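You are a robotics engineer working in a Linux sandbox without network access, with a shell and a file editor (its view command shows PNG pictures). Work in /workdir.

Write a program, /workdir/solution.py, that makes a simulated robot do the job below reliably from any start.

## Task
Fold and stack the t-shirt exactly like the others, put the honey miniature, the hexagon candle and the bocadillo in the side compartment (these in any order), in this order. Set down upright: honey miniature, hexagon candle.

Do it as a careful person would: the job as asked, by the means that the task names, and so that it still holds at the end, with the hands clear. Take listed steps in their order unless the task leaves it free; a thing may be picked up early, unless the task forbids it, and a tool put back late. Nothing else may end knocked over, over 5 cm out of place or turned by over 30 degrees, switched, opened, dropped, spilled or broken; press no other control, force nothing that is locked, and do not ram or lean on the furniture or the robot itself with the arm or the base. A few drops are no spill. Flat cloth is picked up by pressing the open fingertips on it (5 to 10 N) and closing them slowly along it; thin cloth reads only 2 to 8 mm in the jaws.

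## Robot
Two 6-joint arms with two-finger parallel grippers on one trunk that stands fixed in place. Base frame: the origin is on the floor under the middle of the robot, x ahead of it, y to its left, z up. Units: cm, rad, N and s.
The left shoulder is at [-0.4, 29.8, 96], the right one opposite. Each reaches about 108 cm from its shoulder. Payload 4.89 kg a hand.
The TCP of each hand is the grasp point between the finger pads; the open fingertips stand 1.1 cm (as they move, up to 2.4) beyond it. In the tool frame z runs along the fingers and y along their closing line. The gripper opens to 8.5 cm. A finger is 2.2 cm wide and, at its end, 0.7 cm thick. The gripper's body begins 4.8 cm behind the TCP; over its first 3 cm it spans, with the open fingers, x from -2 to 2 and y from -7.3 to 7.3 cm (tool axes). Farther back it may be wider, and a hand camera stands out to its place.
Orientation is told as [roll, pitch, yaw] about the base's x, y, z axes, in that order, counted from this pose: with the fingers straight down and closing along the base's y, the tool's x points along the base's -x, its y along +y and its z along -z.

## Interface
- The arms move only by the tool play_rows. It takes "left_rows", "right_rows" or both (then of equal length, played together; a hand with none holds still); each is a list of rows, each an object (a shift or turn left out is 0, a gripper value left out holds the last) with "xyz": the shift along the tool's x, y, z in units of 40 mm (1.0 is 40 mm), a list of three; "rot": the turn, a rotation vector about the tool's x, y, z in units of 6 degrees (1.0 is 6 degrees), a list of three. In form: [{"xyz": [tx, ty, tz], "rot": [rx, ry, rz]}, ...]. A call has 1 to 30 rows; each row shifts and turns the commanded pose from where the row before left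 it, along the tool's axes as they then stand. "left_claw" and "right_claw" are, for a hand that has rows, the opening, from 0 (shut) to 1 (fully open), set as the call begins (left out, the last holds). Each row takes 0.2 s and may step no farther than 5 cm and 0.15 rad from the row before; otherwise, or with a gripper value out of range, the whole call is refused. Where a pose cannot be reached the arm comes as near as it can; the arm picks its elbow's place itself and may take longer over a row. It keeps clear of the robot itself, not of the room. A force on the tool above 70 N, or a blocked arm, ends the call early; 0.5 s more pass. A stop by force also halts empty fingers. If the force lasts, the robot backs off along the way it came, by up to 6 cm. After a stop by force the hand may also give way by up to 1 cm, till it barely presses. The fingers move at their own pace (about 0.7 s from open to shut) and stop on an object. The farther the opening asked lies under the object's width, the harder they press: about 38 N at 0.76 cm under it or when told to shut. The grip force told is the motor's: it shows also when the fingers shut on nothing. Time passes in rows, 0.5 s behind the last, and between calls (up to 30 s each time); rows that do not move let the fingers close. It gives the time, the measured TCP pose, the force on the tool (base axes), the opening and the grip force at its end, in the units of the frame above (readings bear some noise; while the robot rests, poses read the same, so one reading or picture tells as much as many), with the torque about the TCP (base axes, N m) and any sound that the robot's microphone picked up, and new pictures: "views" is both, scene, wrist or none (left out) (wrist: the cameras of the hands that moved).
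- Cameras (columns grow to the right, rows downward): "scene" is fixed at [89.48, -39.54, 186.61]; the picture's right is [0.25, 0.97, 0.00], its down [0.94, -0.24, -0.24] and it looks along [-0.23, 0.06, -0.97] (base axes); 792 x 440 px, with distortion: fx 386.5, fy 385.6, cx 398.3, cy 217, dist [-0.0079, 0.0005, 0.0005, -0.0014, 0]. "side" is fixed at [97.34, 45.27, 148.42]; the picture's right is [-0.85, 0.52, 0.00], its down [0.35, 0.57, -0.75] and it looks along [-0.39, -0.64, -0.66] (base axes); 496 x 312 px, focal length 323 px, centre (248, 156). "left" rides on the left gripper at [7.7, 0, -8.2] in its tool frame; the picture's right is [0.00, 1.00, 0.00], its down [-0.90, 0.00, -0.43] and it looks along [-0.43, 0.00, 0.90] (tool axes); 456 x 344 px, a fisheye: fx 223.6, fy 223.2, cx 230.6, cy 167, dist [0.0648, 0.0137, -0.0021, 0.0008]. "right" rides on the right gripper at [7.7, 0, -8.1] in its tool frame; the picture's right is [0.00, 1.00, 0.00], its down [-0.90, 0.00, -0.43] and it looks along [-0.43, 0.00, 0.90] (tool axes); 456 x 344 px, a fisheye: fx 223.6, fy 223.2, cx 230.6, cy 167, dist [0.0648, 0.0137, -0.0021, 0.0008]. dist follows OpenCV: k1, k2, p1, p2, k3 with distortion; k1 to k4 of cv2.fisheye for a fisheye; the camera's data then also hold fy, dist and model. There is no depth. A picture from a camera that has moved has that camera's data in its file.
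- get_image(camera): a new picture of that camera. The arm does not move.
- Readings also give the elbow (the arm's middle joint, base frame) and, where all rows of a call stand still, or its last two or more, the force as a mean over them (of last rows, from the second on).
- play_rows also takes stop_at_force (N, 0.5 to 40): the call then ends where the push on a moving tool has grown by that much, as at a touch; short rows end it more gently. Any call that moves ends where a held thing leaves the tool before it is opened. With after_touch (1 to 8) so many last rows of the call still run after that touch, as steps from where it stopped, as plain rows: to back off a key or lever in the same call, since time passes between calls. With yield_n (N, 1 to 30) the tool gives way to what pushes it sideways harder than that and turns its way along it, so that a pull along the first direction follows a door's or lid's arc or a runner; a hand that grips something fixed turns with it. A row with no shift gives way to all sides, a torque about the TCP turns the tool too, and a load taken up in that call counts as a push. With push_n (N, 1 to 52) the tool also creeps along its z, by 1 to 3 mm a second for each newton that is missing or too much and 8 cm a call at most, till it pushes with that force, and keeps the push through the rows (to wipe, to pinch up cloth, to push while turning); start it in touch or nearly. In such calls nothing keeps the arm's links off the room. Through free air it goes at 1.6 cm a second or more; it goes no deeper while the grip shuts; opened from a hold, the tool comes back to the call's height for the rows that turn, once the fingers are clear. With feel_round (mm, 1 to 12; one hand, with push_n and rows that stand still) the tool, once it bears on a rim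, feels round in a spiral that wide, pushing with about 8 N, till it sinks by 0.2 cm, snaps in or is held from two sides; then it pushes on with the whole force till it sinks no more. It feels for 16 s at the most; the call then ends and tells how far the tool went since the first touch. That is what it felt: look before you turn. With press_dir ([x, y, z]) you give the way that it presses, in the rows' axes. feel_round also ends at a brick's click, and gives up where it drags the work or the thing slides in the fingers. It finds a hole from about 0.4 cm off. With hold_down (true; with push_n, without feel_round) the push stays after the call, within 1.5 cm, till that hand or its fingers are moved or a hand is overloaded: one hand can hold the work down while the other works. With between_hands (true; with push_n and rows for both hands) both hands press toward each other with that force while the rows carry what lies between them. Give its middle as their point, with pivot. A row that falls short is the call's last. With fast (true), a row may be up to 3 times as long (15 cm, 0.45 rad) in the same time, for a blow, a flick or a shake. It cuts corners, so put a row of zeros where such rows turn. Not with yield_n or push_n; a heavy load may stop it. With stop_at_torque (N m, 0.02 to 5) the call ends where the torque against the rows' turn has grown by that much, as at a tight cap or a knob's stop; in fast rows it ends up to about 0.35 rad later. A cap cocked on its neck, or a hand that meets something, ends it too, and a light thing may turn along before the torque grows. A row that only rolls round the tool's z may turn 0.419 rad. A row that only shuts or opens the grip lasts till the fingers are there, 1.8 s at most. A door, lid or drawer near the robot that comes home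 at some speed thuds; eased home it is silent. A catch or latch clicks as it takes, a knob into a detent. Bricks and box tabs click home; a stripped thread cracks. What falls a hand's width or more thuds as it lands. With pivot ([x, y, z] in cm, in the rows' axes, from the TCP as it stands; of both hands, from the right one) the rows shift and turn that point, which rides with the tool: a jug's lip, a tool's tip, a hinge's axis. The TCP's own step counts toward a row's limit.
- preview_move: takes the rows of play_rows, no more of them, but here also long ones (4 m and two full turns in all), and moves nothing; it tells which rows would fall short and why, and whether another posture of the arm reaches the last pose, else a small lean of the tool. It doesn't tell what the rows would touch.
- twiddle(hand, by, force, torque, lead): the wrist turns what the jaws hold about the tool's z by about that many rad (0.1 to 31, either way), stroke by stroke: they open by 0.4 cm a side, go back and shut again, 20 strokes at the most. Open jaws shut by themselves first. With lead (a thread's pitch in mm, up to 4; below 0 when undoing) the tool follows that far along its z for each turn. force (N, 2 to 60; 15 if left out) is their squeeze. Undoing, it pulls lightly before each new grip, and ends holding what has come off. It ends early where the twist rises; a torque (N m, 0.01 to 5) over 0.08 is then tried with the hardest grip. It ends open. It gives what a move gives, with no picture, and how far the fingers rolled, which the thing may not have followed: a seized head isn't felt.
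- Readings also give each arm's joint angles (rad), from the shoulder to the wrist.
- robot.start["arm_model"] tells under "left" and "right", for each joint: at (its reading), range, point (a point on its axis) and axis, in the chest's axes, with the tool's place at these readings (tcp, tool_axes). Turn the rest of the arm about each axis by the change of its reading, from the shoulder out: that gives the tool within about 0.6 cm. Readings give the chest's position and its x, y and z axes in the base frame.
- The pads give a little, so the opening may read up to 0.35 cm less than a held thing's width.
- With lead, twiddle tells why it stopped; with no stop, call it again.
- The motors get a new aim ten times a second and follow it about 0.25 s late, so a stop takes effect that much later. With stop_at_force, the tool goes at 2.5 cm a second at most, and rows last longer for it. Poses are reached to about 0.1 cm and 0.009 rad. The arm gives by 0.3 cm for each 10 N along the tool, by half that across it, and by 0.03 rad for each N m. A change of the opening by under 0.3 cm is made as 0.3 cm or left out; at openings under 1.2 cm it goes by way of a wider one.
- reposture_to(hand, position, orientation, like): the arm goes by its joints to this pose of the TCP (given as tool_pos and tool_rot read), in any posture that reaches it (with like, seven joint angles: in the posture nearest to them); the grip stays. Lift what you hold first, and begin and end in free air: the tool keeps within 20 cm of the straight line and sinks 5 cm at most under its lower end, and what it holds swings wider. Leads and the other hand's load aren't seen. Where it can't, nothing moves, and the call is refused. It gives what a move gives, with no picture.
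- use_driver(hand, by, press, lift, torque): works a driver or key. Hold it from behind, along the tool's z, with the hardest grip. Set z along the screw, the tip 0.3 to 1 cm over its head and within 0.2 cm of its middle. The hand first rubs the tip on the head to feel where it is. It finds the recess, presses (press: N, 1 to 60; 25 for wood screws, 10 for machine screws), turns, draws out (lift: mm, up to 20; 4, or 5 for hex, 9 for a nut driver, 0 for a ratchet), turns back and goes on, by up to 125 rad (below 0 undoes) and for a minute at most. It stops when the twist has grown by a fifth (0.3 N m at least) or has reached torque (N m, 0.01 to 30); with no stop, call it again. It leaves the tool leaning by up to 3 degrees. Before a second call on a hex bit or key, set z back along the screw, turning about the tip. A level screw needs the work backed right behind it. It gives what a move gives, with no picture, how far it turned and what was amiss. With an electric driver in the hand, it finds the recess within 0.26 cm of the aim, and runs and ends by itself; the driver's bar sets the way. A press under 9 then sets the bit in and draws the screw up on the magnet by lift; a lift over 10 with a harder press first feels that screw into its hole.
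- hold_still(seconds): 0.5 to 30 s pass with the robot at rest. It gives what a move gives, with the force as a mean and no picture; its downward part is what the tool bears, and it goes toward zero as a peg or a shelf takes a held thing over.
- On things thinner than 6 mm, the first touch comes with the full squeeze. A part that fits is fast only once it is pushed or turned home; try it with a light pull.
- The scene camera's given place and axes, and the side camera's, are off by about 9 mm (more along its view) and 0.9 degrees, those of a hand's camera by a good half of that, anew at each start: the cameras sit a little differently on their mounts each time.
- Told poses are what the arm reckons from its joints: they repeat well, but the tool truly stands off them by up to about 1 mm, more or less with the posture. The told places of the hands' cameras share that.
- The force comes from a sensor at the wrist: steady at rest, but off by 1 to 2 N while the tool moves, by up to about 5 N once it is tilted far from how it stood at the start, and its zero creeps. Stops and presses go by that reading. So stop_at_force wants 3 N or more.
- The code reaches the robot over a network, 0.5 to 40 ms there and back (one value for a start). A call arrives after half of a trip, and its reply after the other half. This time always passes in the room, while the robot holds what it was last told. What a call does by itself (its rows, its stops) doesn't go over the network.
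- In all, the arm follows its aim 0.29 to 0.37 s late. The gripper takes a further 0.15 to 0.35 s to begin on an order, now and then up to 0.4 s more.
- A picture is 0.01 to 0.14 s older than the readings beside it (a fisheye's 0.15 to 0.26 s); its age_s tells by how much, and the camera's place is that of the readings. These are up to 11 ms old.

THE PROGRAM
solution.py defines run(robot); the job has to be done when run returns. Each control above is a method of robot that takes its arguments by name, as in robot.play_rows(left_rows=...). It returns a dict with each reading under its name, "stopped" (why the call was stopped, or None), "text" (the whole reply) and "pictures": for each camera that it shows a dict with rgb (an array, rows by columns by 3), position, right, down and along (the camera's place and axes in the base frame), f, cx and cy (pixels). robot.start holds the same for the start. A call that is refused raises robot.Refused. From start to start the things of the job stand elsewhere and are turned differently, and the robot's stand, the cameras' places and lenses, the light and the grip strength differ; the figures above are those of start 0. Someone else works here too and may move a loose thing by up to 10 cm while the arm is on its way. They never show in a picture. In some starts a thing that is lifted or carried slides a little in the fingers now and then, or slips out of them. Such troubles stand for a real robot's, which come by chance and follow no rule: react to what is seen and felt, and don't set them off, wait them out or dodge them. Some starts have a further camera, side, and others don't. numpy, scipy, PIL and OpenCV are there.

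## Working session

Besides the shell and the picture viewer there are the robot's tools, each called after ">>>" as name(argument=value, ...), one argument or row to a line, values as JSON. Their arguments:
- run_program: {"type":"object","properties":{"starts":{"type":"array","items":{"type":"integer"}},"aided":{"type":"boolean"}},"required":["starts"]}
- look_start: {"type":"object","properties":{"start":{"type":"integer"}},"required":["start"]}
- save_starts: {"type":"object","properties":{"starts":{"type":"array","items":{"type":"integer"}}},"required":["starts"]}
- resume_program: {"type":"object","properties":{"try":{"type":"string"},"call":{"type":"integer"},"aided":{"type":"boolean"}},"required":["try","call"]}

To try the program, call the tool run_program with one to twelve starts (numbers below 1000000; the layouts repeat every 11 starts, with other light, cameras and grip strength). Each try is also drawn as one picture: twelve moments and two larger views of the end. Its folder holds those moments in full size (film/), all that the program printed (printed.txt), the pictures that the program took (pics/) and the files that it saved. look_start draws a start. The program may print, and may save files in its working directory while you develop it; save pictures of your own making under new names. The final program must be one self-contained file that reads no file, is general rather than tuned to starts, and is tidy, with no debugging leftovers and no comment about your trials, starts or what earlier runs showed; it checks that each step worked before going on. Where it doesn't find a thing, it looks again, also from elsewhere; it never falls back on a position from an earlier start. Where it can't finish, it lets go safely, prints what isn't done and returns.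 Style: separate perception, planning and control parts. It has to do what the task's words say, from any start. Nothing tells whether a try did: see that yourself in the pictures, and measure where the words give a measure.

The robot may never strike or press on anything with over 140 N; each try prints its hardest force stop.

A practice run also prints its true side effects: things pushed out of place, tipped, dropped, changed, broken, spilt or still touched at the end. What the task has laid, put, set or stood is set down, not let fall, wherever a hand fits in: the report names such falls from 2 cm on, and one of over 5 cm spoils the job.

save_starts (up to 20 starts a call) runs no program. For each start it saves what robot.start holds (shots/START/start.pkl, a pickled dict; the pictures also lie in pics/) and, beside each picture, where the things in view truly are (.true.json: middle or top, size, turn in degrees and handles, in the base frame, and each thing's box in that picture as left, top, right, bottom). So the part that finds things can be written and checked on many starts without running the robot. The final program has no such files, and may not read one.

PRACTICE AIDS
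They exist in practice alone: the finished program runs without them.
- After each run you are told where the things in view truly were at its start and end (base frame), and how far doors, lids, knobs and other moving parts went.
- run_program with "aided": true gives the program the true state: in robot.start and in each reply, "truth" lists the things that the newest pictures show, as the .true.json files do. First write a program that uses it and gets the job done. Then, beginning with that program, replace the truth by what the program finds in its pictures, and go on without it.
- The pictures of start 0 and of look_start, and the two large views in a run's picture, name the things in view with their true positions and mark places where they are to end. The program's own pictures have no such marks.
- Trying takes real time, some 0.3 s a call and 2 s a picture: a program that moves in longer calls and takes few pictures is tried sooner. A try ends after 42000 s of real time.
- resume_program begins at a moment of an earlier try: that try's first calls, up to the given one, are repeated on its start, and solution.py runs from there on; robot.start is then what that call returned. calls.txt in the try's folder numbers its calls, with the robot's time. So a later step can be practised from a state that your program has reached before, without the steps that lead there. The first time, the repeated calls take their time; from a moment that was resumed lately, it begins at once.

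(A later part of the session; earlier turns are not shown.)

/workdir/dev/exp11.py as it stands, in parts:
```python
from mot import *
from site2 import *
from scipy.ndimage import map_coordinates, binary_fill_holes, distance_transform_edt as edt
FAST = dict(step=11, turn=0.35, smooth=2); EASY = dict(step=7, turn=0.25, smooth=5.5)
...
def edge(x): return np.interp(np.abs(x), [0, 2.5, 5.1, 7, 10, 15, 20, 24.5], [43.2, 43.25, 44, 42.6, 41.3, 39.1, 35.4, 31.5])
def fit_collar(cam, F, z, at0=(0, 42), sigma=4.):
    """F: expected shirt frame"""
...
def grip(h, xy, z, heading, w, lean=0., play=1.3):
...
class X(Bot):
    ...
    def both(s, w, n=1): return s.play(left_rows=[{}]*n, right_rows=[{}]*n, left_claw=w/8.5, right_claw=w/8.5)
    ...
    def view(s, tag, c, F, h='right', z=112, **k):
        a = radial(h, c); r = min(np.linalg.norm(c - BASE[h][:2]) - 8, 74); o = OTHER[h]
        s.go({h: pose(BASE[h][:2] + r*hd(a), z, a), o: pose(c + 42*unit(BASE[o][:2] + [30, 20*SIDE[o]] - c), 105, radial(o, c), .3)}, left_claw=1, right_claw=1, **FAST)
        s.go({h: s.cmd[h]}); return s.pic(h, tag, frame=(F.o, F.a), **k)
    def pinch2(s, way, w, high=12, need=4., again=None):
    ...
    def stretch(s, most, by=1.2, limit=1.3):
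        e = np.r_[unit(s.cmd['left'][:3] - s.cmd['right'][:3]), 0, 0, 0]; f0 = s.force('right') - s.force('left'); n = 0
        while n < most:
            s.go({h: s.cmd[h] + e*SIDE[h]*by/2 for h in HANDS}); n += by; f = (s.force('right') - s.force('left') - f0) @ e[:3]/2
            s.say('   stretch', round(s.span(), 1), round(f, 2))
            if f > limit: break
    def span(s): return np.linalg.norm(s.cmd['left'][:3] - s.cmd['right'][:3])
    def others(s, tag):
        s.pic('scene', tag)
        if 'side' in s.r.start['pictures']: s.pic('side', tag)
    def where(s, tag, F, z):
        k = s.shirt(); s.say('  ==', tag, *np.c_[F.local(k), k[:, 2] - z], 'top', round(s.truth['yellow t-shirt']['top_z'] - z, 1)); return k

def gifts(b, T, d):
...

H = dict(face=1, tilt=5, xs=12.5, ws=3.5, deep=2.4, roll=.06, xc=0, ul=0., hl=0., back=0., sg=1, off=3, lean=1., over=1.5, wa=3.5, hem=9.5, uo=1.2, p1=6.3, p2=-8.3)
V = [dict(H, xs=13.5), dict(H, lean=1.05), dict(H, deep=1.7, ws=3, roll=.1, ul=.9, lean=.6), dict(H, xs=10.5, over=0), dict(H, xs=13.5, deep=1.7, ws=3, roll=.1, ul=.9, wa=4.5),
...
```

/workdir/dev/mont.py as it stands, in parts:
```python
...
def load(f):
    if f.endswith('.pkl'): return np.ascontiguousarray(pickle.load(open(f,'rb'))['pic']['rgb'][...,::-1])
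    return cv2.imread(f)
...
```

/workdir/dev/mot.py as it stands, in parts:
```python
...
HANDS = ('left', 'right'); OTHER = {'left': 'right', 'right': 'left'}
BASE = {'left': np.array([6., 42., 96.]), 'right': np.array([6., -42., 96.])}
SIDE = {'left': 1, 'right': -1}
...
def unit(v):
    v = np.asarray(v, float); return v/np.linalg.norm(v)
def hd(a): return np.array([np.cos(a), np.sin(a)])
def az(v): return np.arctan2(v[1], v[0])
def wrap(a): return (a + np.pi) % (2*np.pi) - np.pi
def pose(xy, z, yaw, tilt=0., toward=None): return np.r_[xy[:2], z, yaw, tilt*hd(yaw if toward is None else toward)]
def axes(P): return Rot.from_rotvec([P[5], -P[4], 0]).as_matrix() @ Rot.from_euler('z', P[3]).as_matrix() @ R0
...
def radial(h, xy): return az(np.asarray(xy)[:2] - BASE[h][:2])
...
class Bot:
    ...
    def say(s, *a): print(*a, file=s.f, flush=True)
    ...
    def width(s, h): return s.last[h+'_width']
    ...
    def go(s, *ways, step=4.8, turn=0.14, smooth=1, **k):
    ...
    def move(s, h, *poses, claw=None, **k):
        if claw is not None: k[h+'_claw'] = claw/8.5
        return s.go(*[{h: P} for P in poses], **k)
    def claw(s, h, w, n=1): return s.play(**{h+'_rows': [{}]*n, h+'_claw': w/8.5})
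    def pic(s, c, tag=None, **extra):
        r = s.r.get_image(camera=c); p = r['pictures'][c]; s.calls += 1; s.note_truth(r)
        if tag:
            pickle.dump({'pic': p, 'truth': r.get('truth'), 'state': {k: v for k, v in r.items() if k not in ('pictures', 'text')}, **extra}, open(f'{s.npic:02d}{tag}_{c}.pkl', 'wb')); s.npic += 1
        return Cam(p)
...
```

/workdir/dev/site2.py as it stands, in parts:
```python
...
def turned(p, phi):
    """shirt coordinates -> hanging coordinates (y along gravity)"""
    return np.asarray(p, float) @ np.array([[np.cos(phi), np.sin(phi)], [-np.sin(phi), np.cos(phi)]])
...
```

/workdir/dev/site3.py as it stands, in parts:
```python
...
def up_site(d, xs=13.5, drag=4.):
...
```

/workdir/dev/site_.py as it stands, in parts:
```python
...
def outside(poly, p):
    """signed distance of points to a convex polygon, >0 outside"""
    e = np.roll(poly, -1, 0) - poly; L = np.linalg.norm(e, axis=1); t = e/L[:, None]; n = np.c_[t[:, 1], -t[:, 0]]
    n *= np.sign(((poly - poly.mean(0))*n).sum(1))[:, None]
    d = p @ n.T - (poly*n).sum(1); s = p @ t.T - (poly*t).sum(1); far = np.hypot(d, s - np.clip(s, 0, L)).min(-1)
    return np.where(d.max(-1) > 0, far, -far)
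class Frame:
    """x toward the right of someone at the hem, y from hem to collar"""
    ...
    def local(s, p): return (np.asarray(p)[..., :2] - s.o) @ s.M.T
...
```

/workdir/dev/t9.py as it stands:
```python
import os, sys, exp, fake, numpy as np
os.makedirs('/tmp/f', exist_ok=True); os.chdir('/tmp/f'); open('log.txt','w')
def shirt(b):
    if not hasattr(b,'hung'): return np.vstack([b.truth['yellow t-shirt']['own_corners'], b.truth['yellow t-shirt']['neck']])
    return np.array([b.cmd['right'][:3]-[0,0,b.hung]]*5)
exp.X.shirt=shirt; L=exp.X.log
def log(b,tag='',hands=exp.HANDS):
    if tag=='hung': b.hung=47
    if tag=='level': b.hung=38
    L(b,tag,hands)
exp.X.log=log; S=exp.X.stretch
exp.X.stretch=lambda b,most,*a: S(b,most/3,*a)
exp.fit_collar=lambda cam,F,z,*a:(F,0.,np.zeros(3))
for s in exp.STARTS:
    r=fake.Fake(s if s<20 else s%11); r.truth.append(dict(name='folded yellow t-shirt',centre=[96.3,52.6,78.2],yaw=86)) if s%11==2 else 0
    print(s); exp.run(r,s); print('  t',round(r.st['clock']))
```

View /workdir/v/a.png

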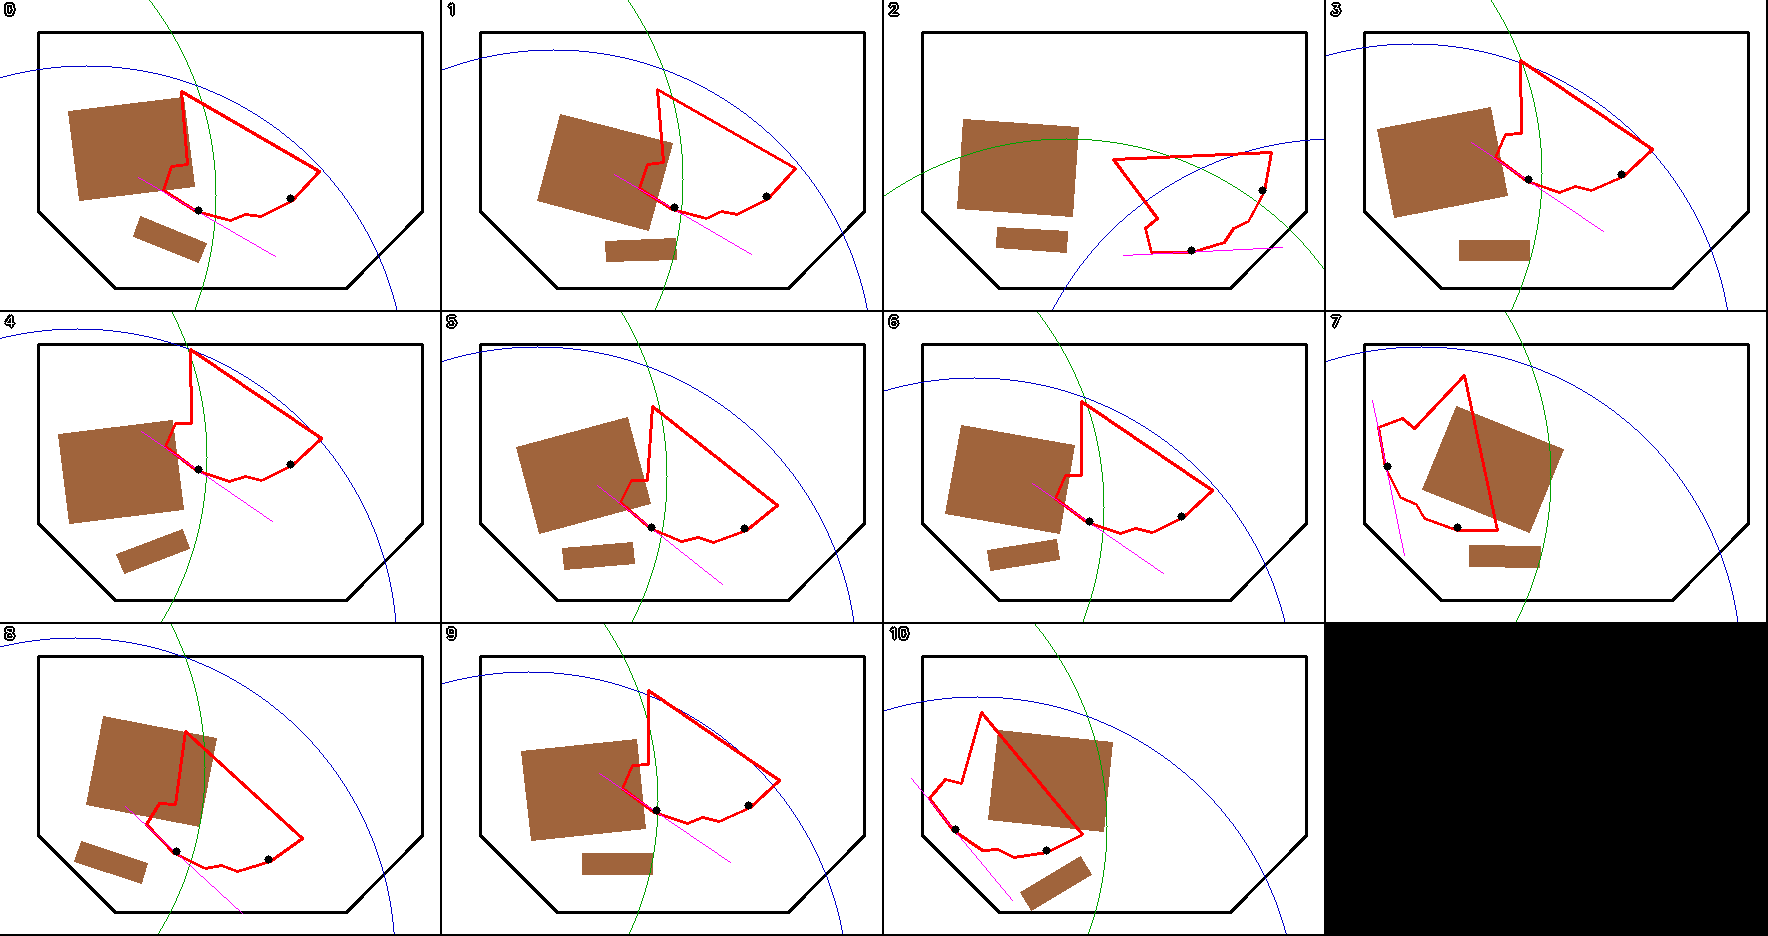

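```bash
cd /workdir/dev; python - <<'E'
s=open('exp11.py').read()
s=s.replace("from site2 import *","from site3 import *")
i=s.index("H = dict(face=1")
s=s[:i]+'''H = dict(xs=13.5, ws=3, deep=1.7, roll=.1, ul=.9, off=3.5, la=10.2, lean=1., over=3, wa=4.5, hem=9., hd=0, p1=5., p2=-8.6, u0=9, tl=19, air=1.75, uo=1.2)
V = [dict(H), dict(H, hd=1), dict(H, xs=14.5, air=1.57), dict(H, xs=14.5, hd=1), dict(H, xs=15.5, hd=1, air=1.57), dict(H, wa=5.5), dict(H, hd=1, air=1.57), dict(H, xs=15.5, u0=10.5),
     dict(H, hd=1, wa=5.5, u0=10.5), dict(H, u0=7.5, air=1.57), dict(H, xs=14.5, hd=1, wa=3.8, over=4.5), dict(H, hd=1, lean=1.1, over=1.5, hem=8)]
STARTS = [22, 23, 25, 26, 27, 28, 29, 30, 31, 32, 33, 38]

def run(robot, s):
    b = X(robot); v = V[STARTS.index(s)]; b.say(v); TZ = b.TZ; top = 79.2
    d = pickle.load(open('/workdir/dev/layouts.pkl', 'rb'))[s % 11]; F = up_site(d, v['xs'])[0]
    b.others('start'); cen = np.array(b.truth['yellow t-shirt']['centre'][:2]); hp = d['hamper'].mean(0)
    b.view('pile', hp, Frame(hp, 3.93)); pile = b.truth['folded yellow t-shirt']
    T = Frame(pile['centre'], np.radians(pile['yaw']) + np.pi/2)
    if (d['board'].mean(0) - T.o) @ T.M[1] < 0: T = Frame(T.o, T.a + np.pi)
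    b.say('pile', T.o, np.degrees(T.a), 'site', F((0, 41)), np.degrees(F.a))
    try: fold(b, v, d, F, T, cen, TZ, top); gifts(b, T, d)
    except Stop as e: b.say('STOP', e); b.both(6); b.go({h: b.cmd[h] + UP*max(0, 105 - b.cmd[h][2]) for h in HANDS})
    b.log('end')
class Stop(Exception): pass
def flat(v): return np.r_[v, 0, 0, 0, 0]
def fold(b, v, d, F, T, cen, TZ, top):
    TV = Frame(T((0, -22)), T.a); G = Frame(F.o, F.a - PHI)
    S = pose([74, -27], 155, .3, 1.25, radial('right', (74, -27))); aL = radial('left', S)*1.1; h = 'right'
    a = radial(h, cen); b.go({'left': pose(S[:2] - 40*hd(aL), 112, aL, 1.05), h: pose(BASE[h][:2] + 74*hd(a), 112, a)}, **FAST); b.pic(h, 'heap', frame=(cen - 22*hd(a), a)); k = b.shirt()
    A = grip(h, k[3, :2], TZ, radial(h, k[3]), 4, play=.4); b.pinch2({h: A}, 4, 14, 3, {h: np.r_[unit(cen - k[3, :2])*.7, 0, 0, 0, 0]})
    b.move(h, A + UP*20, S - UP*15, S, **EASY); b.log('hung'); z = 106
    for attempt in range(3):
        for da in (.25, -.45):
            P = pose(S[:2] + [2, 0] - 20*hd(aL + da), z, aL + da, 1.05); b.go({'left': P}, {'left': P, 'n': 2}, left_claw=1, **FAST); b.pic('left', 'hang', hand=S); k = b.shirt(); b.say('  hang', *(k - S[:3]))
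        off = k[2, :2] - k[1, :2]; a = max(aL + np.arange(-.5, .51, .1), key=lambda a: (off @ hd(a) > 3.5)*3 + abs(off @ hd(a + np.pi/2)) + off @ hd(a) - abs(a - aL))
        P = pose(k[1, :2] + hd(a)*2.2, k[1, 2] + 1.3 + .5*attempt - 2.2*np.cos(v['air']), a, v['air'])
        b.move('left', P - flat(hd(a)*9) - UP*4.5, P - UP*4, P, claw=8.5, step=5, turn=.3, smooth=2); b.pic('left', 'jaws'); b.say('  jaws', b.shirt()[1] - P[:3]); b.claw('left', 0); b.log('air grasp')
        if b.width('left') > .08: break
        b.move('left', P - UP*4, P - flat(hd(a)*14) - UP*4, claw=8.5)
    else:
        b.move(h, pose(cen, 100, 0, .5), pose(cen, 80, 0, .5), **EASY); raise Stop('air')
    # diagonal
    def hold(h, xy, z, t): a = radial(h, xy) - SIDE[h]*0.5; return pose(xy, z, a, t)
    (R, L) = turned(np.array([(-23, 33), (15, 2)]) + (.4, 1.1), PHI); y1 = (R[1] + L[1])/2; tilt = np.radians(5); c, sn = np.cos(tilt), np.sin(tilt); xm = (R[0] + L[0])/2; drag = 4
    m0 = (b.cmd['left'][:3] + b.cmd['right'][:3])/2; m1 = np.r_[G((xm, y1 + 25 + drag)), 111]; ways = []
    for u, ang in ((.3, -50), (.65, -20), (1, 5)):
        e = np.r_[G.M[0]*np.cos(np.radians(ang)), np.sin(np.radians(ang))]; m = m0 + (m1 - m0)*u
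        ways.append({h: hold(h, m + SIDE[h]*e*22.5, (m + SIDE[h]*e*22.5)[2], 1.1 - .2*u) for h in HANDS})
    b.go(*ways, **EASY); b.log('level'); b.stretch(9, 1.5); b.others('diag'); b.where('diag', G, TZ); half = b.span()/2 - .3
    floor = {h: 6.5 if outside(d['hamper'], G(p)) < 7 else 3 for h, p in (('left', L), ('right', R))}
    two = lambda y, z, t: {h: hold(h, G((xm + SIDE[h]*half*c, y + (R[1] - y1)*-SIDE[h]*(z < 8))), TZ + max(z + SIDE[h]*half*sn, floor[h]), t) for h in HANDS}
    b.go(two(y1 + 25 + drag, 27, .75), two(y1 + 18 + drag, 19, .7), two(y1 + 4, 8.1, .6), two(y1, 3, .55), step=3.5, smooth=2); b.log('laid'); b.both(4)
    b.go({h: b.cmd[h] - np.r_[axes(b.cmd[h])[:, 2]*5, 0, 0, 0] + UP*9 for h in HANDS}, step=8)
    cam = b.view('laid', F((0, 36)), F); k = b.where('laid', F, TZ); q0 = fit_collar(cam, F, 74.8)[2]; F, c, q = fit_collar(cam, F, 74.8, F.local(k[4]) - [0, .7], 1.); b.say('collar', round(c, 2), q[:2], round(q[2], 2), 'free', q0[:2], 'hem0', F.local(k[0]))
    pickle.dump((F.o, F.a), open('fit.pk', 'wb'))
    # shoulders
    w, deep = v['ws'], v['deep']; xs = {}
    for h in HANDS:
        ok = [x for x in v['xs'] + np.array([0, -.5, .5, -1, 1, -1.5, 1.5, -2, -2.5, -3]) if outside(d['hamper'], F((SIDE[h]*x, edge(x) - deep))) > 2.8 and np.linalg.norm(F((SIDE[h]*x, edge(x))) - BASE[h][:2]) < 103]
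        if not ok: raise Stop('hamper')
        xs[h] = ok[0]
    ye = {h: float(edge(xs[h])) for h in HANDS}; Lh = np.mean(list(ye.values())) - deep + .8
    way = {h: grip(h, F((SIDE[h]*xs[h], ye[h] - deep + w/2)), TZ + .05, az(-SIDE[h]*F.M[0]), w, .1) for h in HANDS}; dev = {h: wrap(way[h][3] - az(-SIDE[h]*F.M[0])) for h in HANDS}; b.say('way', xs, *[way[h][3:] for h in HANDS], 'dev', *dev.values())
    for h in HANDS: way[h][4:] -= F.M[1]*v['roll']; way[h][2] += v['roll']*w/2
    if not b.pinch2(way, w, again={h: np.r_[-F.M[1]*.4, 0, 0, 0, 0] for h in HANDS}) or max(b.width(h) for h in HANDS) > .9: raise Stop('shoulders')
    half = (xs['left'] + xs['right'])/2; x0 = v['off'] - v['la']; xm = x0 + (xs['left'] - xs['right'])/2; dy = {h: ye[h] - deep + .8 - Lh for h in HANDS}
    def sh(y, z, lean=0.):
        out = {}
        for h in HANDS:
            xy = T((xm + SIDE[h]*half, y + dy[h]*(z < 6))); r = radial(h, xy); yaw = r + wrap(az(-SIDE[h]*T.M[0]) + dev[h]*.7 - r)
            out[h] = np.r_[xy, top + z + dy[h]*(z >= 6), yaw, -SIDE[h]*T.M[0]*(.25 + max(0, z - 15)/100) - T.M[1]*lean]
        return out
    ul = v['ul']; y0 = v['hem'] + 5*v['hd']
    b.go({h: b.cmd[h] + UP*24 + flat(-F.M[1]*10) for h in HANDS}, {h: b.cmd[h] + UP*42 + flat(-F.M[1]*10) for h in HANDS}, sh(y0 - 7.5, Lh + 8), sh(y0, Lh + 4.5), **EASY); b.log('over pile')
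    b.stretch(3, 1., .9); half = b.span()/2 - .2
    b.others('sh'); k = b.where('sh', T, top)
    fold_y = (10.7 + v['hem'] - 41)/2; up = Lh - (v['hem'] - fold_y) - .8; yend = 10.7 - (44 - Lh) + .6
    b.go(sh(y0, Lh + .5), *[sh(v['hem'] - 17, Lh - 9.2)]*v['hd'], sh(fold_y - v['uo'], up), step=3.2, smooth=1.5); b.others('u'); b.where('u', T, top)
    b.go(sh(fold_y + up*.5, up*.68, ul*.5), sh(yend - 2, 4, ul), sh(yend, 1.6 + max(ul - .6, 0), ul), step=2.6, turn=.2, smooth=1.5); b.log('half laid'); b.others('v'); b.both(2.5)
    b.go({h: b.cmd[h] + np.r_[T.M[1]*3*ul, 2, 0, 0, 0] for h in HANDS}, {h: b.cmd[h] + np.r_[T.M[1]*4*ul, 12, 0, 0, 0] for h in HANDS}, step=6)
    def outline(): b.say(*[T.local(np.array(c)) for c in b.truth['yellow t-shirt']['corners']], [round(c[2] - top, 1) for c in b.truth['yellow t-shirt']['corners']], b.truth['yellow t-shirt'].get('lies_open'))
    b.view('half', T((x0, 0)), TV); b.where('half', T, top); outline()
    # line A
    w, lean = v['wa'], v['lean']; ys = {'right': v['p1'], 'left': v['p2']}
    way = {h: grip(h, T((v['off'], ys[h])), top + .2, T.a + (h == 'right')*np.pi, w, .4, .3) for h in HANDS}
    if not b.pinch2(way, w, need=5, again={h: np.r_[SIDE[h]*T.M[1]*.7, 0, 0, 0, 0] for h in HANDS}): raise Stop('line')
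    def za(u, z, lean=0.): return {h: np.r_[T((u, ys[h])), top + z, way[h][3], way[h][4:]*(1 - lean*.5) - T.M[0]*lean] for h in HANDS}
    tl = v['tl'] - (w - 4.5)/2; hang = 33.4 - (w - 4.5)/2
    b.go(za(v['off'] - 3, 12), za(v['u0'] - 3, hang + 1.5), za(v['u0'], hang + 1.5), step=4.5, smooth=4); b.log('line A'); s0 = b.span(); b.stretch(2.4, .8, 1.); ys = {h: ys[h] - SIDE[h]*(b.span() - s0 - .3)/2 for h in HANDS}; b.others('a'); b.where('a', T, top)
    b.go(za(v['u0'], hang - 1), za(-9.45 - v['over'], tl, .2*lean), step=3.2, smooth=1.5); b.others('z'); b.where('z', T, top)
    uend = 10.2 - w/2*min(1, np.sin(lean)*1.15)
    b.go(za(-9.45 + tl*.48, tl*.7, lean*.6), za(uend - 2, 4.6, lean), za(uend, 2.2, lean), step=2.6, turn=.2, smooth=1.5); b.log('z laid'); b.say(*[b.cmd[h][3:] for h in HANDS]); b.others('y'); b.both(2.2)
    b.go({h: b.cmd[h] - np.r_[axes(b.cmd[h])[:, 2]*4, 0, 0, 0] for h in HANDS}, {h: b.cmd[h] - np.r_[axes(b.cmd[h])[:, 2]*5, 0, 0, 0] + UP*10 for h in HANDS}, step=5)
    b.view('done', T.o, TV); b.where('done', T, top); outline(); b.others('done')
    for x in (7.3, -7):
        pat = {h: grip(h, T((x, y)), top + 1.1, T.a + (h == 'right')*np.pi, 0, .4, .3) for h, y in (('right', 6), ('left', -8.5))}
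        b.go({h: P + UP*7 for h, P in pat.items()}, left_claw=3/8.5, right_claw=3/8.5, **FAST); b.go(pat, step=3); b.log('pat'); b.go({h: P + UP*7 for h, P in pat.items()}); b.pic('scene'); b.where('pat', T, top)
    b.view('done2', T.o, TV); b.where('done2', T, top); outline(); b.others('done2')
    a = radial('left', T.o); b.move('left', pose(T.o - 22*hd(a), 92, a, .85), **FAST); b.go({'left': b.cmd['left']}); b.pic('left', 'oblique'); b.move('left', b.cmd['left'] + UP*20, **FAST)
'''
open('exp12.py','w').write(s); open('exp.py','w').write(s)
t=open('t9.py').read().replace("b.hung=47","b.hung=49.7"); open('t9.py','w').write(t)
E
python t9.py 2>&1 | cut -c1-150 | head -120
```

```text
22
  t 123
23
  t 122
25
  t 121
26
   REACH right [ 70.4 -35.4  84.2   2.5   0.3   0.9] [34.6, -3.0, 101.2]
   REACH right [ 70.2 -35.8  88.7   2.5   0.3   0.9] [34.1, -3.0, 105.8]
   REACH right [ 70.  -36.1  93.1   2.5   0.3   0.9] [33.1, -3.0, 110.3]
  t 120
27
   REACH right [ 78.  -30.4  84.2   2.6   0.2   0.9] [25.3, -3.0, 101.2]
   REACH right [ 77.8 -30.8  88.7   2.6   0.2   0.9] [24.9, -3.0, 105.7]
   REACH right [ 77.6 -31.1  93.1   2.6   0.2   0.9] [24.1, -3.0, 110.2]
  t 121
28
  t 120
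29
  t 122
30
  t 122
31
  t 120
32
  t 121
33
  t 123
38
   REACH right [ 75.8 -30.3  84.2   2.6   0.2   0.9] [27.6, -3.0, 101.3]
   REACH right [ 75.6 -30.7  88.7   2.6   0.2   0.9] [27.1, -3.0, 105.8]
   REACH right [ 75.4 -31.   93.1   2.6   0.2   0.9] [26.2, -3.0, 110.4]
  t 121
```

>>> run_program(
  starts=[22,23,25,26,27,28,29,30,31,32,33,38],
  aided=true,
)

```text
start 22: the program ran to its end; ended at 55 s after 38 calls; force stops 0; side effects: none; picture: runs/012_start22/film.png
truly, at the start (base frame, cm): yellow t-shirt middle [86.6, -64.5, 77.7], its own corners (two of the hem, then the upper outer ends) [[89.2, -62.2, 74.7], [85.8, -63.0, 74.6], [76.7, -61.2, 74.6], [94.3, -71.0, 75.0]], the middle of its top edge [84.5, -68.8, 74.7], 20% lying open; honey miniature middle [53.6, -21.0, 78.1], turned -67.0 degrees; side compartment top [58.3, 8.3, 75.1], turned 142.0 degrees; hexagon candle middle [56.5, -27.7, 77.8], turned -67.0 degrees; bocadillo middle [59.6, -34.9, 76.6], turned -67.0 degrees; gift hamper middle [68.3, 0.4, 76.3], turned 142.0 degrees; folded yellow t-shirt middle [72.1, -2.6, 78.2], turned 142.0 degrees; gift board middle [56.7, -28.1, 74.9], turned -67.0 degrees; folded yellow t-shirt middle [72.2, -3.3, 76.1], turned 141.0 degrees
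truly, at the end (base frame, cm): yellow t-shirt middle [79.5, -45.6, 76.2], its own corners (two of the hem, then the upper outer ends) [[80.6, -46.6, 74.6], [71.6, -25.8, 74.9], [74.9, -28.1, 75.2], [87.0, -70.0, 76.2]], the middle of its top edge [79.1, -48.5, 76.9], 32% lying open; honey miniature middle [53.6, -21.0, 78.1], turned -67.0 degrees; side compartment top [58.3, 8.3, 75.1], turned 142.0 degrees; hexagon candle middle [56.5, -27.7, 77.8], turned -67.0 degrees; bocadillo middle [59.6, -34.9, 76.6], turned -67.0 degrees; folded yellow t-shirt middle [72.1, -2.6, 78.2], turned 142.0 degrees; gift board middle [56.7, -28.1, 74.9], turned -67.0 degrees; folded yellow t-shirt middle [72.2, -3.3, 76.1], turned 141.0 degrees; gift hamper middle [68.3, 0.4, 76.3], turned 142.0 degrees

start 23: the program ran to its end; ended at 57 s after 43 calls; force stops 0; side effects: none; picture: runs/012_start23/film.png
truly, at the start (base frame, cm): yellow t-shirt middle [95.2, -68.1, 77.7], its own corners (two of the hem, then the upper outer ends) [[97.3, -65.3, 74.7], [94.1, -66.7, 74.6], [84.8, -66.6, 74.6], [103.9, -73.1, 75.0]], the middle of its top edge [93.8, -72.6, 74.7], 19% lying open; honey miniature middle [57.5, -40.2, 78.1], turned 137.0 degrees; side compartment top [54.6, 1.3, 75.1], turned 120.0 degrees; hexagon candle middle [52.1, -35.3, 77.8], turned 137.0 degrees; bocadillo middle [46.3, -29.9, 76.6], turned 137.0 degrees; folded yellow t-shirt middle [63.5, -13.9, 78.2], turned 121.0 degrees; gift hamper middle [61.1, -9.7, 76.3], turned 120.0 degrees; folded yellow t-shirt middle [63.2, -13.7, 76.1], turned 120.0 degrees; gift board middle [51.8, -34.9, 74.9], turned 137.0 degrees
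truly, at the end (base frame, cm): yellow t-shirt middle [81.2, -57.0, 76.6], its own corners (two of the hem, then the upper outer ends) [[81.7, -61.8, 74.9], [73.1, -43.7, 75.8], [79.5, -58.4, 74.6], [100.8, -53.0, 75.6]], the middle of its top edge [76.3, -56.6, 79.6], 30% lying open; honey miniature middle [57.5, -40.2, 78.1], turned 137.0 degrees; side compartment top [54.6, 1.3, 75.1], turned 120.0 degrees; hexagon candle middle [52.1, -35.3, 77.8], turned 137.0 degrees; bocadillo middle [46.3, -29.9, 76.6], turned 137.0 degrees; folded yellow t-shirt middle [63.5, -13.9, 78.2], turned 121.0 degrees; gift hamper middle [61.1, -9.7, 76.3], turned 120.0 degrees; folded yellow t-shirt middle [63.2, -13.7, 76.1], turned 120.0 degrees

start 25: the program ran to its end; ended at 159 s after 115 calls; force stops 0; side effects: none; picture: runs/012_start25/film.png
truly, at the start (base frame, cm): yellow t-shirt middle [82.4, -68.8, 77.7], its own corners (two of the hem, then the upper outer ends) [[85.0, -66.4, 74.7], [81.6, -67.3, 74.6], [72.4, -65.7, 74.6], [90.3, -75.2, 75.0]], the middle of its top edge [80.4, -73.1, 74.7], 19% lying open; honey miniature middle [43.4, -29.7, 78.1], turned -45.0 degrees; side compartment top [46.5, 2.8, 75.1], turned 146.0 degrees; hexagon candle middle [48.6, -34.9, 77.8], turned -45.0 degrees; bocadillo middle [54.2, -40.4, 76.6], turned -45.0 degrees; folded yellow t-shirt middle [61.0, -7.1, 78.2], turned 146.0 degrees; folded yellow t-shirt middle [61.2, -7.8, 76.1], turned 145.0 degrees; gift hamper middle [57.0, -4.4, 76.3], turned 146.0 degrees; gift board middle [49.0, -35.2, 74.9], turned -45.0 degrees
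truly, at the end (base frame, cm): yellow t-shirt middle [60.2, -7.3, 80.6], its own corners (two of the hem, then the upper outer ends) [[55.7, -17.1, 79.4], [51.5, -12.2, 79.4], [58.0, -6.1, 79.7], [55.0, -6.6, 79.3]], the middle of its top edge [54.8, -15.9, 81.2], 28% lying open; honey miniature middle [51.1, 9.6, 77.9], turned 56.0 degrees; side compartment top [46.5, 2.8, 75.1], turned 146.0 degrees; hexagon candle middle [46.5, 2.8, 77.6], turned 56.0 degrees; bocadillo middle [41.8, -4.2, 76.4], turned 56.0 degrees; folded yellow t-shirt middle [61.0, -7.1, 78.2], turned 146.0 degrees; gift hamper middle [57.0, -4.4, 76.3], turned 146.0 degrees; folded yellow t-shirt middle [61.2, -7.8, 76.1], turned 145.0 degrees

start 26: the program ran to its end; ended at 176 s after 127 calls; force stops 0; side effects: none; picture: runs/012_start26/film.png
truly, at the start (base frame, cm): yellow t-shirt middle [89.9, -82.7, 77.7], its own corners (two of the hem, then the upper outer ends) [[92.7, -80.4, 74.7], [89.2, -81.1, 74.6], [80.2, -78.8, 74.6], [97.3, -89.6, 75.0]], the middle of its top edge [87.6, -86.8, 74.7], 19% lying open; honey miniature middle [51.3, -40.7, 78.1], turned 156.0 degrees; side compartment top [44.4, -5.0, 75.1], turned 142.0 degrees; hexagon candle middle [44.6, -37.7, 77.8], turned 156.0 degrees; bocadillo middle [37.4, -34.5, 76.6], turned 156.0 degrees; folded yellow t-shirt middle [58.4, -15.7, 78.2], turned 143.0 degrees; gift hamper middle [54.5, -12.8, 76.3], turned 142.0 degrees; folded yellow t-shirt middle [58.5, -16.5, 76.1], turned 142.0 degrees; gift board middle [44.1, -37.5, 74.9], turned 156.0 degrees
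truly, at the end (base frame, cm): yellow t-shirt middle [61.2, -12.0, 80.5], its own corners (two of the hem, then the upper outer ends) [[57.8, -2.4, 79.4], [64.1, -9.3, 81.2], [57.2, -17.5, 79.7], [53.5, -12.8, 79.4]], the middle of its top edge [53.6, -24.5, 79.4], 30% lying open; honey miniature middle [39.4, -11.7, 77.9], turned -127.0 degrees; side compartment top [44.4, -5.0, 75.1], turned 142.0 degrees; hexagon candle middle [44.4, -5.0, 77.6], turned -127.0 degrees; bocadillo middle [49.3, 1.6, 76.4], turned -127.0 degrees; folded yellow t-shirt middle [58.4, -15.7, 78.2], turned 143.0 degrees; gift hamper middle [54.5, -12.8, 76.3], turned 142.0 degrees; folded yellow t-shirt middle [58.5, -16.5, 76.1], turned 142.0 degrees

start 27: the program ran to its end; ended at 154 s after 112 calls; force stops 0; side effects: none; picture: runs/012_start27/film.png
truly, at the start (base frame, cm): yellow t-shirt middle [91.8, -69.5, 77.7], its own corners (two of the hem, then the upper outer ends) [[94.5, -67.2, 74.7], [91.0, -67.9, 74.6], [82.0, -65.8, 74.6], [99.3, -76.2, 75.0]], the middle of its top edge [89.6, -73.7, 74.7], 19% lying open; honey miniature middle [49.8, -36.1, 78.1], turned 140.0 degrees; side compartment top [47.2, -3.6, 75.1], turned 150.0 degrees; hexagon candle middle [44.2, -31.5, 77.8], turned 140.0 degrees; bocadillo middle [38.1, -26.4, 76.6], turned 140.0 degrees; folded yellow t-shirt middle [62.5, -12.3, 78.2], turned 150.0 degrees; gift hamper middle [58.3, -10.0, 76.3], turned 150.0 degrees; folded yellow t-shirt middle [62.6, -12.9, 76.1], turned 150.0 degrees; gift board middle [43.8, -31.2, 74.9], turned 140.0 degrees
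truly, at the end (base frame, cm): yellow t-shirt middle [61.9, -11.5, 80.5], its own corners (two of the hem, then the upper outer ends) [[57.7, -19.2, 79.4], [53.1, -17.4, 79.6], [60.2, -8.5, 80.1], [56.9, -13.0, 79.3]], the middle of its top edge [56.8, -20.2, 79.8], 29% lying open; honey miniature middle [43.1, -10.6, 77.9], turned -120.0 degrees; side compartment top [47.2, -3.6, 75.1], turned 150.0 degrees; hexagon candle middle [47.1, -3.8, 77.6], turned -120.0 degrees; bocadillo middle [51.4, 3.6, 76.4], turned -120.0 degrees; folded yellow t-shirt middle [62.5, -12.3, 78.2], turned 150.0 degrees; gift hamper middle [58.3, -10.0, 76.3], turned 150.0 degrees; folded yellow t-shirt middle [62.6, -12.9, 76.1], turned 150.0 degrees; gift board middle [43.8, -31.2, 74.9], turned 140.0 degrees

start 28: the program ran to its end; ended at 169 s after 124 calls; force stops 0; side effects: none; picture: runs/012_start28/film.png
truly, at the start (base frame, cm): yellow t-shirt middle [95.2, -59.1, 77.7], its own corners (two of the hem, then the upper outer ends) [[98.2, -57.3, 74.7], [94.7, -57.5, 74.6], [86.1, -54.0, 74.6], [101.6, -67.0, 75.0]], the middle of its top edge [92.4, -62.9, 74.7], 19% lying open; honey miniature middle [54.6, -25.8, 78.1], turned 144.0 degrees; side compartment top [54.7, 8.9, 75.1], turned 125.0 degrees; hexagon candle middle [48.7, -21.5, 77.8], turned 144.0 degrees; bocadillo middle [42.4, -16.8, 76.6], turned 144.0 degrees; folded yellow t-shirt middle [64.8, -5.5, 78.2], turned 125.0 degrees; folded yellow t-shirt middle [64.2, -5.2, 76.1], turned 124.0 degrees; gift hamper middle [62.0, -1.6, 76.3], turned 125.0 degrees; gift board middle [48.3, -21.2, 74.9], turned 144.0 degrees
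truly, at the end (base frame, cm): yellow t-shirt middle [63.8, -5.9, 80.7], its own corners (two of the hem, then the upper outer ends) [[55.8, -11.8, 79.4], [58.1, -3.5, 80.1], [64.3, -6.7, 80.5], [60.3, -4.3, 79.4]], the middle of its top edge [56.3, -11.1, 80.8], 27% lying open; honey miniature middle [48.0, 4.2, 77.9], turned -145.0 degrees; side compartment top [54.7, 8.9, 75.1], turned 125.0 degrees; hexagon candle middle [54.7, 8.8, 77.6], turned -145.0 degrees; bocadillo middle [61.5, 13.8, 76.4], turned -145.0 degrees; folded yellow t-shirt middle [64.8, -5.5, 78.2], turned 125.0 degrees; gift hamper middle [62.0, -1.6, 76.3], turned 125.0 degrees; folded yellow t-shirt middle [64.1, -5.2, 76.1], turned 124.0 degrees

start 29: the program ran to its end; ended at 172 s after 120 calls; force stops 0; side effects: none; picture: runs/012_start29/film.png
truly, at the start (base frame, cm): yellow t-shirt middle [91.1, -76.6, 77.7], its own corners (two of the hem, then the upper outer ends) [[93.5, -74.0, 74.7], [90.2, -75.1, 74.6], [81.0, -74.0, 74.6], [99.3, -82.4, 75.0]], the middle of its top edge [89.4, -81.0, 74.7], 19% lying open; honey miniature middle [43.1, -30.6, 78.1], turned -46.0 degrees; side compartment top [60.2, -2.5, 75.1], turned 113.0 degrees; hexagon candle middle [48.3, -35.8, 77.8], turned -46.0 degrees; bocadillo middle [53.8, -41.5, 76.6], turned -46.0 degrees; gift hamper middle [65.2, -14.4, 76.3], turned 113.0 degrees; folded yellow t-shirt middle [67.0, -18.8, 78.2], turned 113.0 degrees; folded yellow t-shirt middle [67.1, -19.0, 76.1], turned 112.0 degrees; gift board middle [48.6, -36.2, 74.9], turned -46.0 degrees
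truly, at the end (base frame, cm): yellow t-shirt middle [66.8, -18.2, 80.4], its own corners (two of the hem, then the upper outer ends) [[60.3, -23.2, 79.4], [57.3, -19.1, 79.4], [63.8, -18.3, 79.8], [62.4, -15.6, 79.3]], the middle of its top edge [57.2, -23.2, 79.4], 30% lying open; honey miniature middle [67.8, 0.7, 77.9], turned 23.0 degrees; side compartment top [60.2, -2.6, 75.1], turned 113.0 degrees; hexagon candle middle [60.3, -2.5, 77.6], turned 23.0 degrees; bocadillo middle [52.6, -5.8, 76.4], turned 23.0 degrees; folded yellow t-shirt middle [67.1, -18.8, 78.2], turned 113.0 degrees; gift hamper middle [65.2, -14.4, 76.3], turned 113.0 degrees; folded yellow t-shirt middle [67.1, -19.0, 76.1], turned 112.0 degrees

start 30: the program ran to its end; ended at 159 s after 113 calls; force stops 0; side effects: none; picture: runs/012_start30/film.png
truly, at the start (base frame, cm): yellow t-shirt middle [88.8, -81.0, 77.7], its own corners (two of the hem, then the upper outer ends) [[89.8, -77.6, 74.7], [87.3, -80.1, 74.6], [78.6, -83.3, 74.6], [98.8, -82.4, 75.0]], the middle of its top edge [89.3, -85.7, 74.7], 19% lying open; honey miniature middle [38.6, -35.8, 78.1], turned 117.0 degrees; side compartment top [56.9, -7.0, 75.1], turned 124.0 degrees; hexagon candle middle [35.3, -29.3, 77.8], turned 117.0 degrees; bocadillo middle [31.7, -22.3, 76.6], turned 117.0 degrees; gift hamper middle [64.0, -17.7, 76.3], turned 124.0 degrees; folded yellow t-shirt middle [66.7, -21.7, 78.2], turned 124.0 degrees; folded yellow t-shirt middle [66.1, -21.4, 76.1], turned 123.0 degrees; gift board middle [35.1, -28.9, 74.9], turned 117.0 degrees
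truly, at the end (base frame, cm): yellow t-shirt middle [67.7, -20.6, 80.4], its own corners (two of the hem, then the upper outer ends) [[60.2, -26.1, 80.3], [57.0, -22.0, 79.4], [65.7, -21.0, 79.7], [63.4, -18.4, 79.3]], the middle of its top edge [60.7, -27.6, 80.7], 29% lying open; honey miniature middle [50.0, -11.6, 77.9], turned -146.0 degrees; side compartment top [56.9, -7.0, 75.1], turned 124.0 degrees; hexagon candle middle [57.0, -7.0, 77.6], turned -146.0 degrees; bocadillo middle [63.7, -2.4, 76.4], turned 34.0 degrees; folded yellow t-shirt middle [66.7, -21.7, 78.2], turned 124.0 degrees; gift hamper middle [64.0, -17.7, 76.3], turned 124.0 degrees; folded yellow t-shirt middle [66.1, -21.4, 76.1], turned 123.0 degrees

start 31: the program ran to its end; ended at 175 s after 131 calls; force stops 0; side effects: none; picture: runs/012_start31/film.png
truly, at the start (base frame, cm): yellow t-shirt middle [86.4, -62.8, 77.7], its own corners (two of the hem, then the upper outer ends) [[89.0, -60.5, 74.7], [85.6, -61.2, 74.6], [76.5, -59.2, 74.6], [93.9, -69.5, 75.0]], the middle of its top edge [84.2, -67.0, 74.7], 20% lying open; honey miniature middle [59.5, -38.9, 78.1], turned 135.0 degrees; side compartment top [52.8, -1.6, 75.1], turned 141.0 degrees; hexagon candle middle [54.3, -33.8, 77.8], turned 135.0 degrees; bocadillo middle [48.7, -28.2, 76.6], turned 135.0 degrees; gift hamper middle [62.7, -9.7, 76.3], turned 141.0 degrees; folded yellow t-shirt middle [66.5, -12.7, 78.2], turned 141.0 degrees; folded yellow t-shirt middle [66.5, -13.4, 76.1], turned 140.0 degrees; gift board middle [54.0, -33.4, 74.9], turned 135.0 degrees
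truly, at the end (base frame, cm): yellow t-shirt middle [65.3, -12.4, 80.5], its own corners (two of the hem, then the upper outer ends) [[59.9, -20.3, 79.4], [57.1, -16.3, 79.4], [61.4, -12.4, 79.8], [58.7, -9.5, 79.4]], the middle of its top edge [60.8, -21.9, 80.3], 28% lying open; honey miniature middle [47.6, -8.1, 77.9], turned -129.0 degrees; side compartment top [52.8, -1.6, 75.1], turned 141.0 degrees; hexagon candle middle [52.8, -1.8, 77.6], turned -129.0 degrees; bocadillo middle [58.1, 4.8, 76.4], turned -129.0 degrees; folded yellow t-shirt middle [66.5, -12.7, 78.2], turned 141.0 degrees; gift hamper middle [62.7, -9.7, 76.3], turned 141.0 degrees; folded yellow t-shirt middle [66.5, -13.3, 76.1], turned 140.0 degrees

start 32: the program ran to its end; ended at 154 s after 112 calls; force stops 0; side effects: none; picture: runs/012_start32/film.png
truly, at the start (base frame, cm): yellow t-shirt middle [96.4, -67.8, 77.7], its own corners (two of the hem, then the upper outer ends) [[99.4, -66.0, 74.7], [95.9, -66.2, 74.6], [87.3, -62.8, 74.6], [102.9, -75.6, 75.0]], the middle of its top edge [93.6, -71.6, 74.7], 20% lying open; honey miniature middle [45.2, -28.2, 78.1], turned -14.0 degrees; side compartment top [66.3, 3.9, 75.1], turned 129.0 degrees; hexagon candle middle [52.3, -29.9, 77.8], turned -14.0 degrees; bocadillo middle [60.0, -31.8, 76.6], turned -14.0 degrees; gift board middle [52.8, -30.1, 74.9], turned -14.0 degrees
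truly, at the end (base frame, cm): yellow t-shirt middle [78.1, -9.8, 80.6], its own corners (two of the hem, then the upper outer ends) [[70.7, -13.9, 79.4], [71.6, -14.5, 79.8], [76.9, -11.7, 81.3], [75.1, -9.3, 79.3]], the middle of its top edge [70.8, -16.4, 79.9], 29% lying open; honey miniature middle [72.9, 9.2, 77.9], turned 39.0 degrees; side compartment top [66.3, 3.9, 75.1], turned 129.0 degrees; hexagon candle middle [66.4, 3.9, 77.6], turned 39.0 degrees; bocadillo middle [59.8, -1.4, 76.4], turned 39.0 degrees; folded yellow t-shirt middle [77.3, -9.9, 78.2], turned 129.0 degrees; gift hamper middle [74.3, -6.1, 76.3], turned 129.0 degrees; folded yellow t-shirt middle [76.8, -9.7, 76.1], turned 128.0 degrees

start 33: the program ran to its end; ended at 172 s after 131 calls; force stops 0; side effects: none; picture: runs/012_start33/film.png
truly, at the start (base frame, cm): yellow t-shirt middle [86.6, -64.5, 77.7], its own corners (two of the hem, then the upper outer ends) [[89.2, -62.2, 74.7], [85.8, -63.0, 74.6], [76.7, -61.2, 74.6], [94.3, -71.0, 75.0]], the middle of its top edge [84.5, -68.8, 74.7], 20% lying open; honey miniature middle [53.6, -21.0, 78.1], turned -67.0 degrees; side compartment top [58.3, 8.3, 75.1], turned 142.0 degrees; hexagon candle middle [56.5, -27.7, 77.8], turned -67.0 degrees; bocadillo middle [59.6, -34.9, 76.6], turned -67.0 degrees; folded yellow t-shirt middle [72.1, -2.6, 78.2], turned 142.0 degrees; gift hamper middle [68.3, 0.4, 76.3], turned 142.0 degrees; folded yellow t-shirt middle [72.2, -3.3, 76.1], turned 141.0 degrees; gift board middle [56.7, -28.1, 74.9], turned -67.0 degrees
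truly, at the end (base frame, cm): yellow t-shirt middle [73.8, 0.4, 80.7], its own corners (two of the hem, then the upper outer ends) [[69.6, 8.7, 79.3], [78.1, 6.4, 80.5], [72.2, -3.6, 81.1], [66.1, -1.6, 79.4]], the middle of its top edge [66.9, -11.7, 79.6], 30% lying open; honey miniature middle [63.4, 14.8, 77.9], turned -125.0 degrees; side compartment top [58.3, 8.3, 75.1], turned 142.0 degrees; hexagon candle middle [58.2, 8.2, 77.6], turned 52.0 degrees; bocadillo middle [53.2, 1.7, 76.4], turned 52.0 degrees; folded yellow t-shirt middle [72.1, -2.6, 78.2], turned 142.0 degrees; gift hamper middle [68.3, 0.4, 76.3], turned 142.0 degrees; folded yellow t-shirt middle [72.2, -3.3, 76.1], turned 141.0 degrees

start 38: the program ran to its end; ended at 58 s after 38 calls; force stops 0; side effects: none; picture: runs/012_start38/film.png
truly, at the start (base frame, cm): yellow t-shirt middle [91.8, -69.5, 77.7], its own corners (two of the hem, then the upper outer ends) [[94.5, -67.2, 74.7], [91.0, -67.9, 74.6], [82.0, -65.8, 74.6], [99.3, -76.2, 75.0]], the middle of its top edge [89.6, -73.7, 74.7], 19% lying open; honey miniature middle [49.8, -36.1, 78.1], turned 140.0 degrees; side compartment top [47.2, -3.6, 75.1], turned 150.0 degrees; hexagon candle middle [44.2, -31.5, 77.8], turned 140.0 degrees; bocadillo middle [38.1, -26.4, 76.6], turned 140.0 degrees; gift hamper middle [58.3, -10.0, 76.3], turned 150.0 degrees; folded yellow t-shirt middle [62.5, -12.3, 78.2], turned 150.0 degrees; folded yellow t-shirt middle [62.6, -12.9, 76.1], turned 150.0 degrees; gift board middle [43.8, -31.2, 74.9], turned 140.0 degrees
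truly, at the end (base frame, cm): yellow t-shirt middle [84.1, -52.5, 76.2], its own corners (two of the hem, then the upper outer ends) [[81.0, -53.0, 74.7], [78.3, -33.9, 74.7], [75.3, -38.0, 74.6], [93.8, -70.7, 75.7]], the middle of its top edge [83.6, -60.1, 74.8], 31% lying open; honey miniature middle [49.8, -36.1, 78.1], turned 140.0 degrees; side compartment top [47.2, -3.6, 75.1], turned 150.0 degrees; hexagon candle middle [44.2, -31.5, 77.8], turned 140.0 degrees; bocadillo middle [38.1, -26.4, 76.6], turned 140.0 degrees; folded yellow t-shirt middle [62.5, -12.3, 78.2], turned 150.0 degrees; folded yellow t-shirt middle [62.6, -12.9, 76.1], turned 150.0 degrees; gift hamper middle [58.3, -10.0, 76.3], turned 150.0 degrees
```

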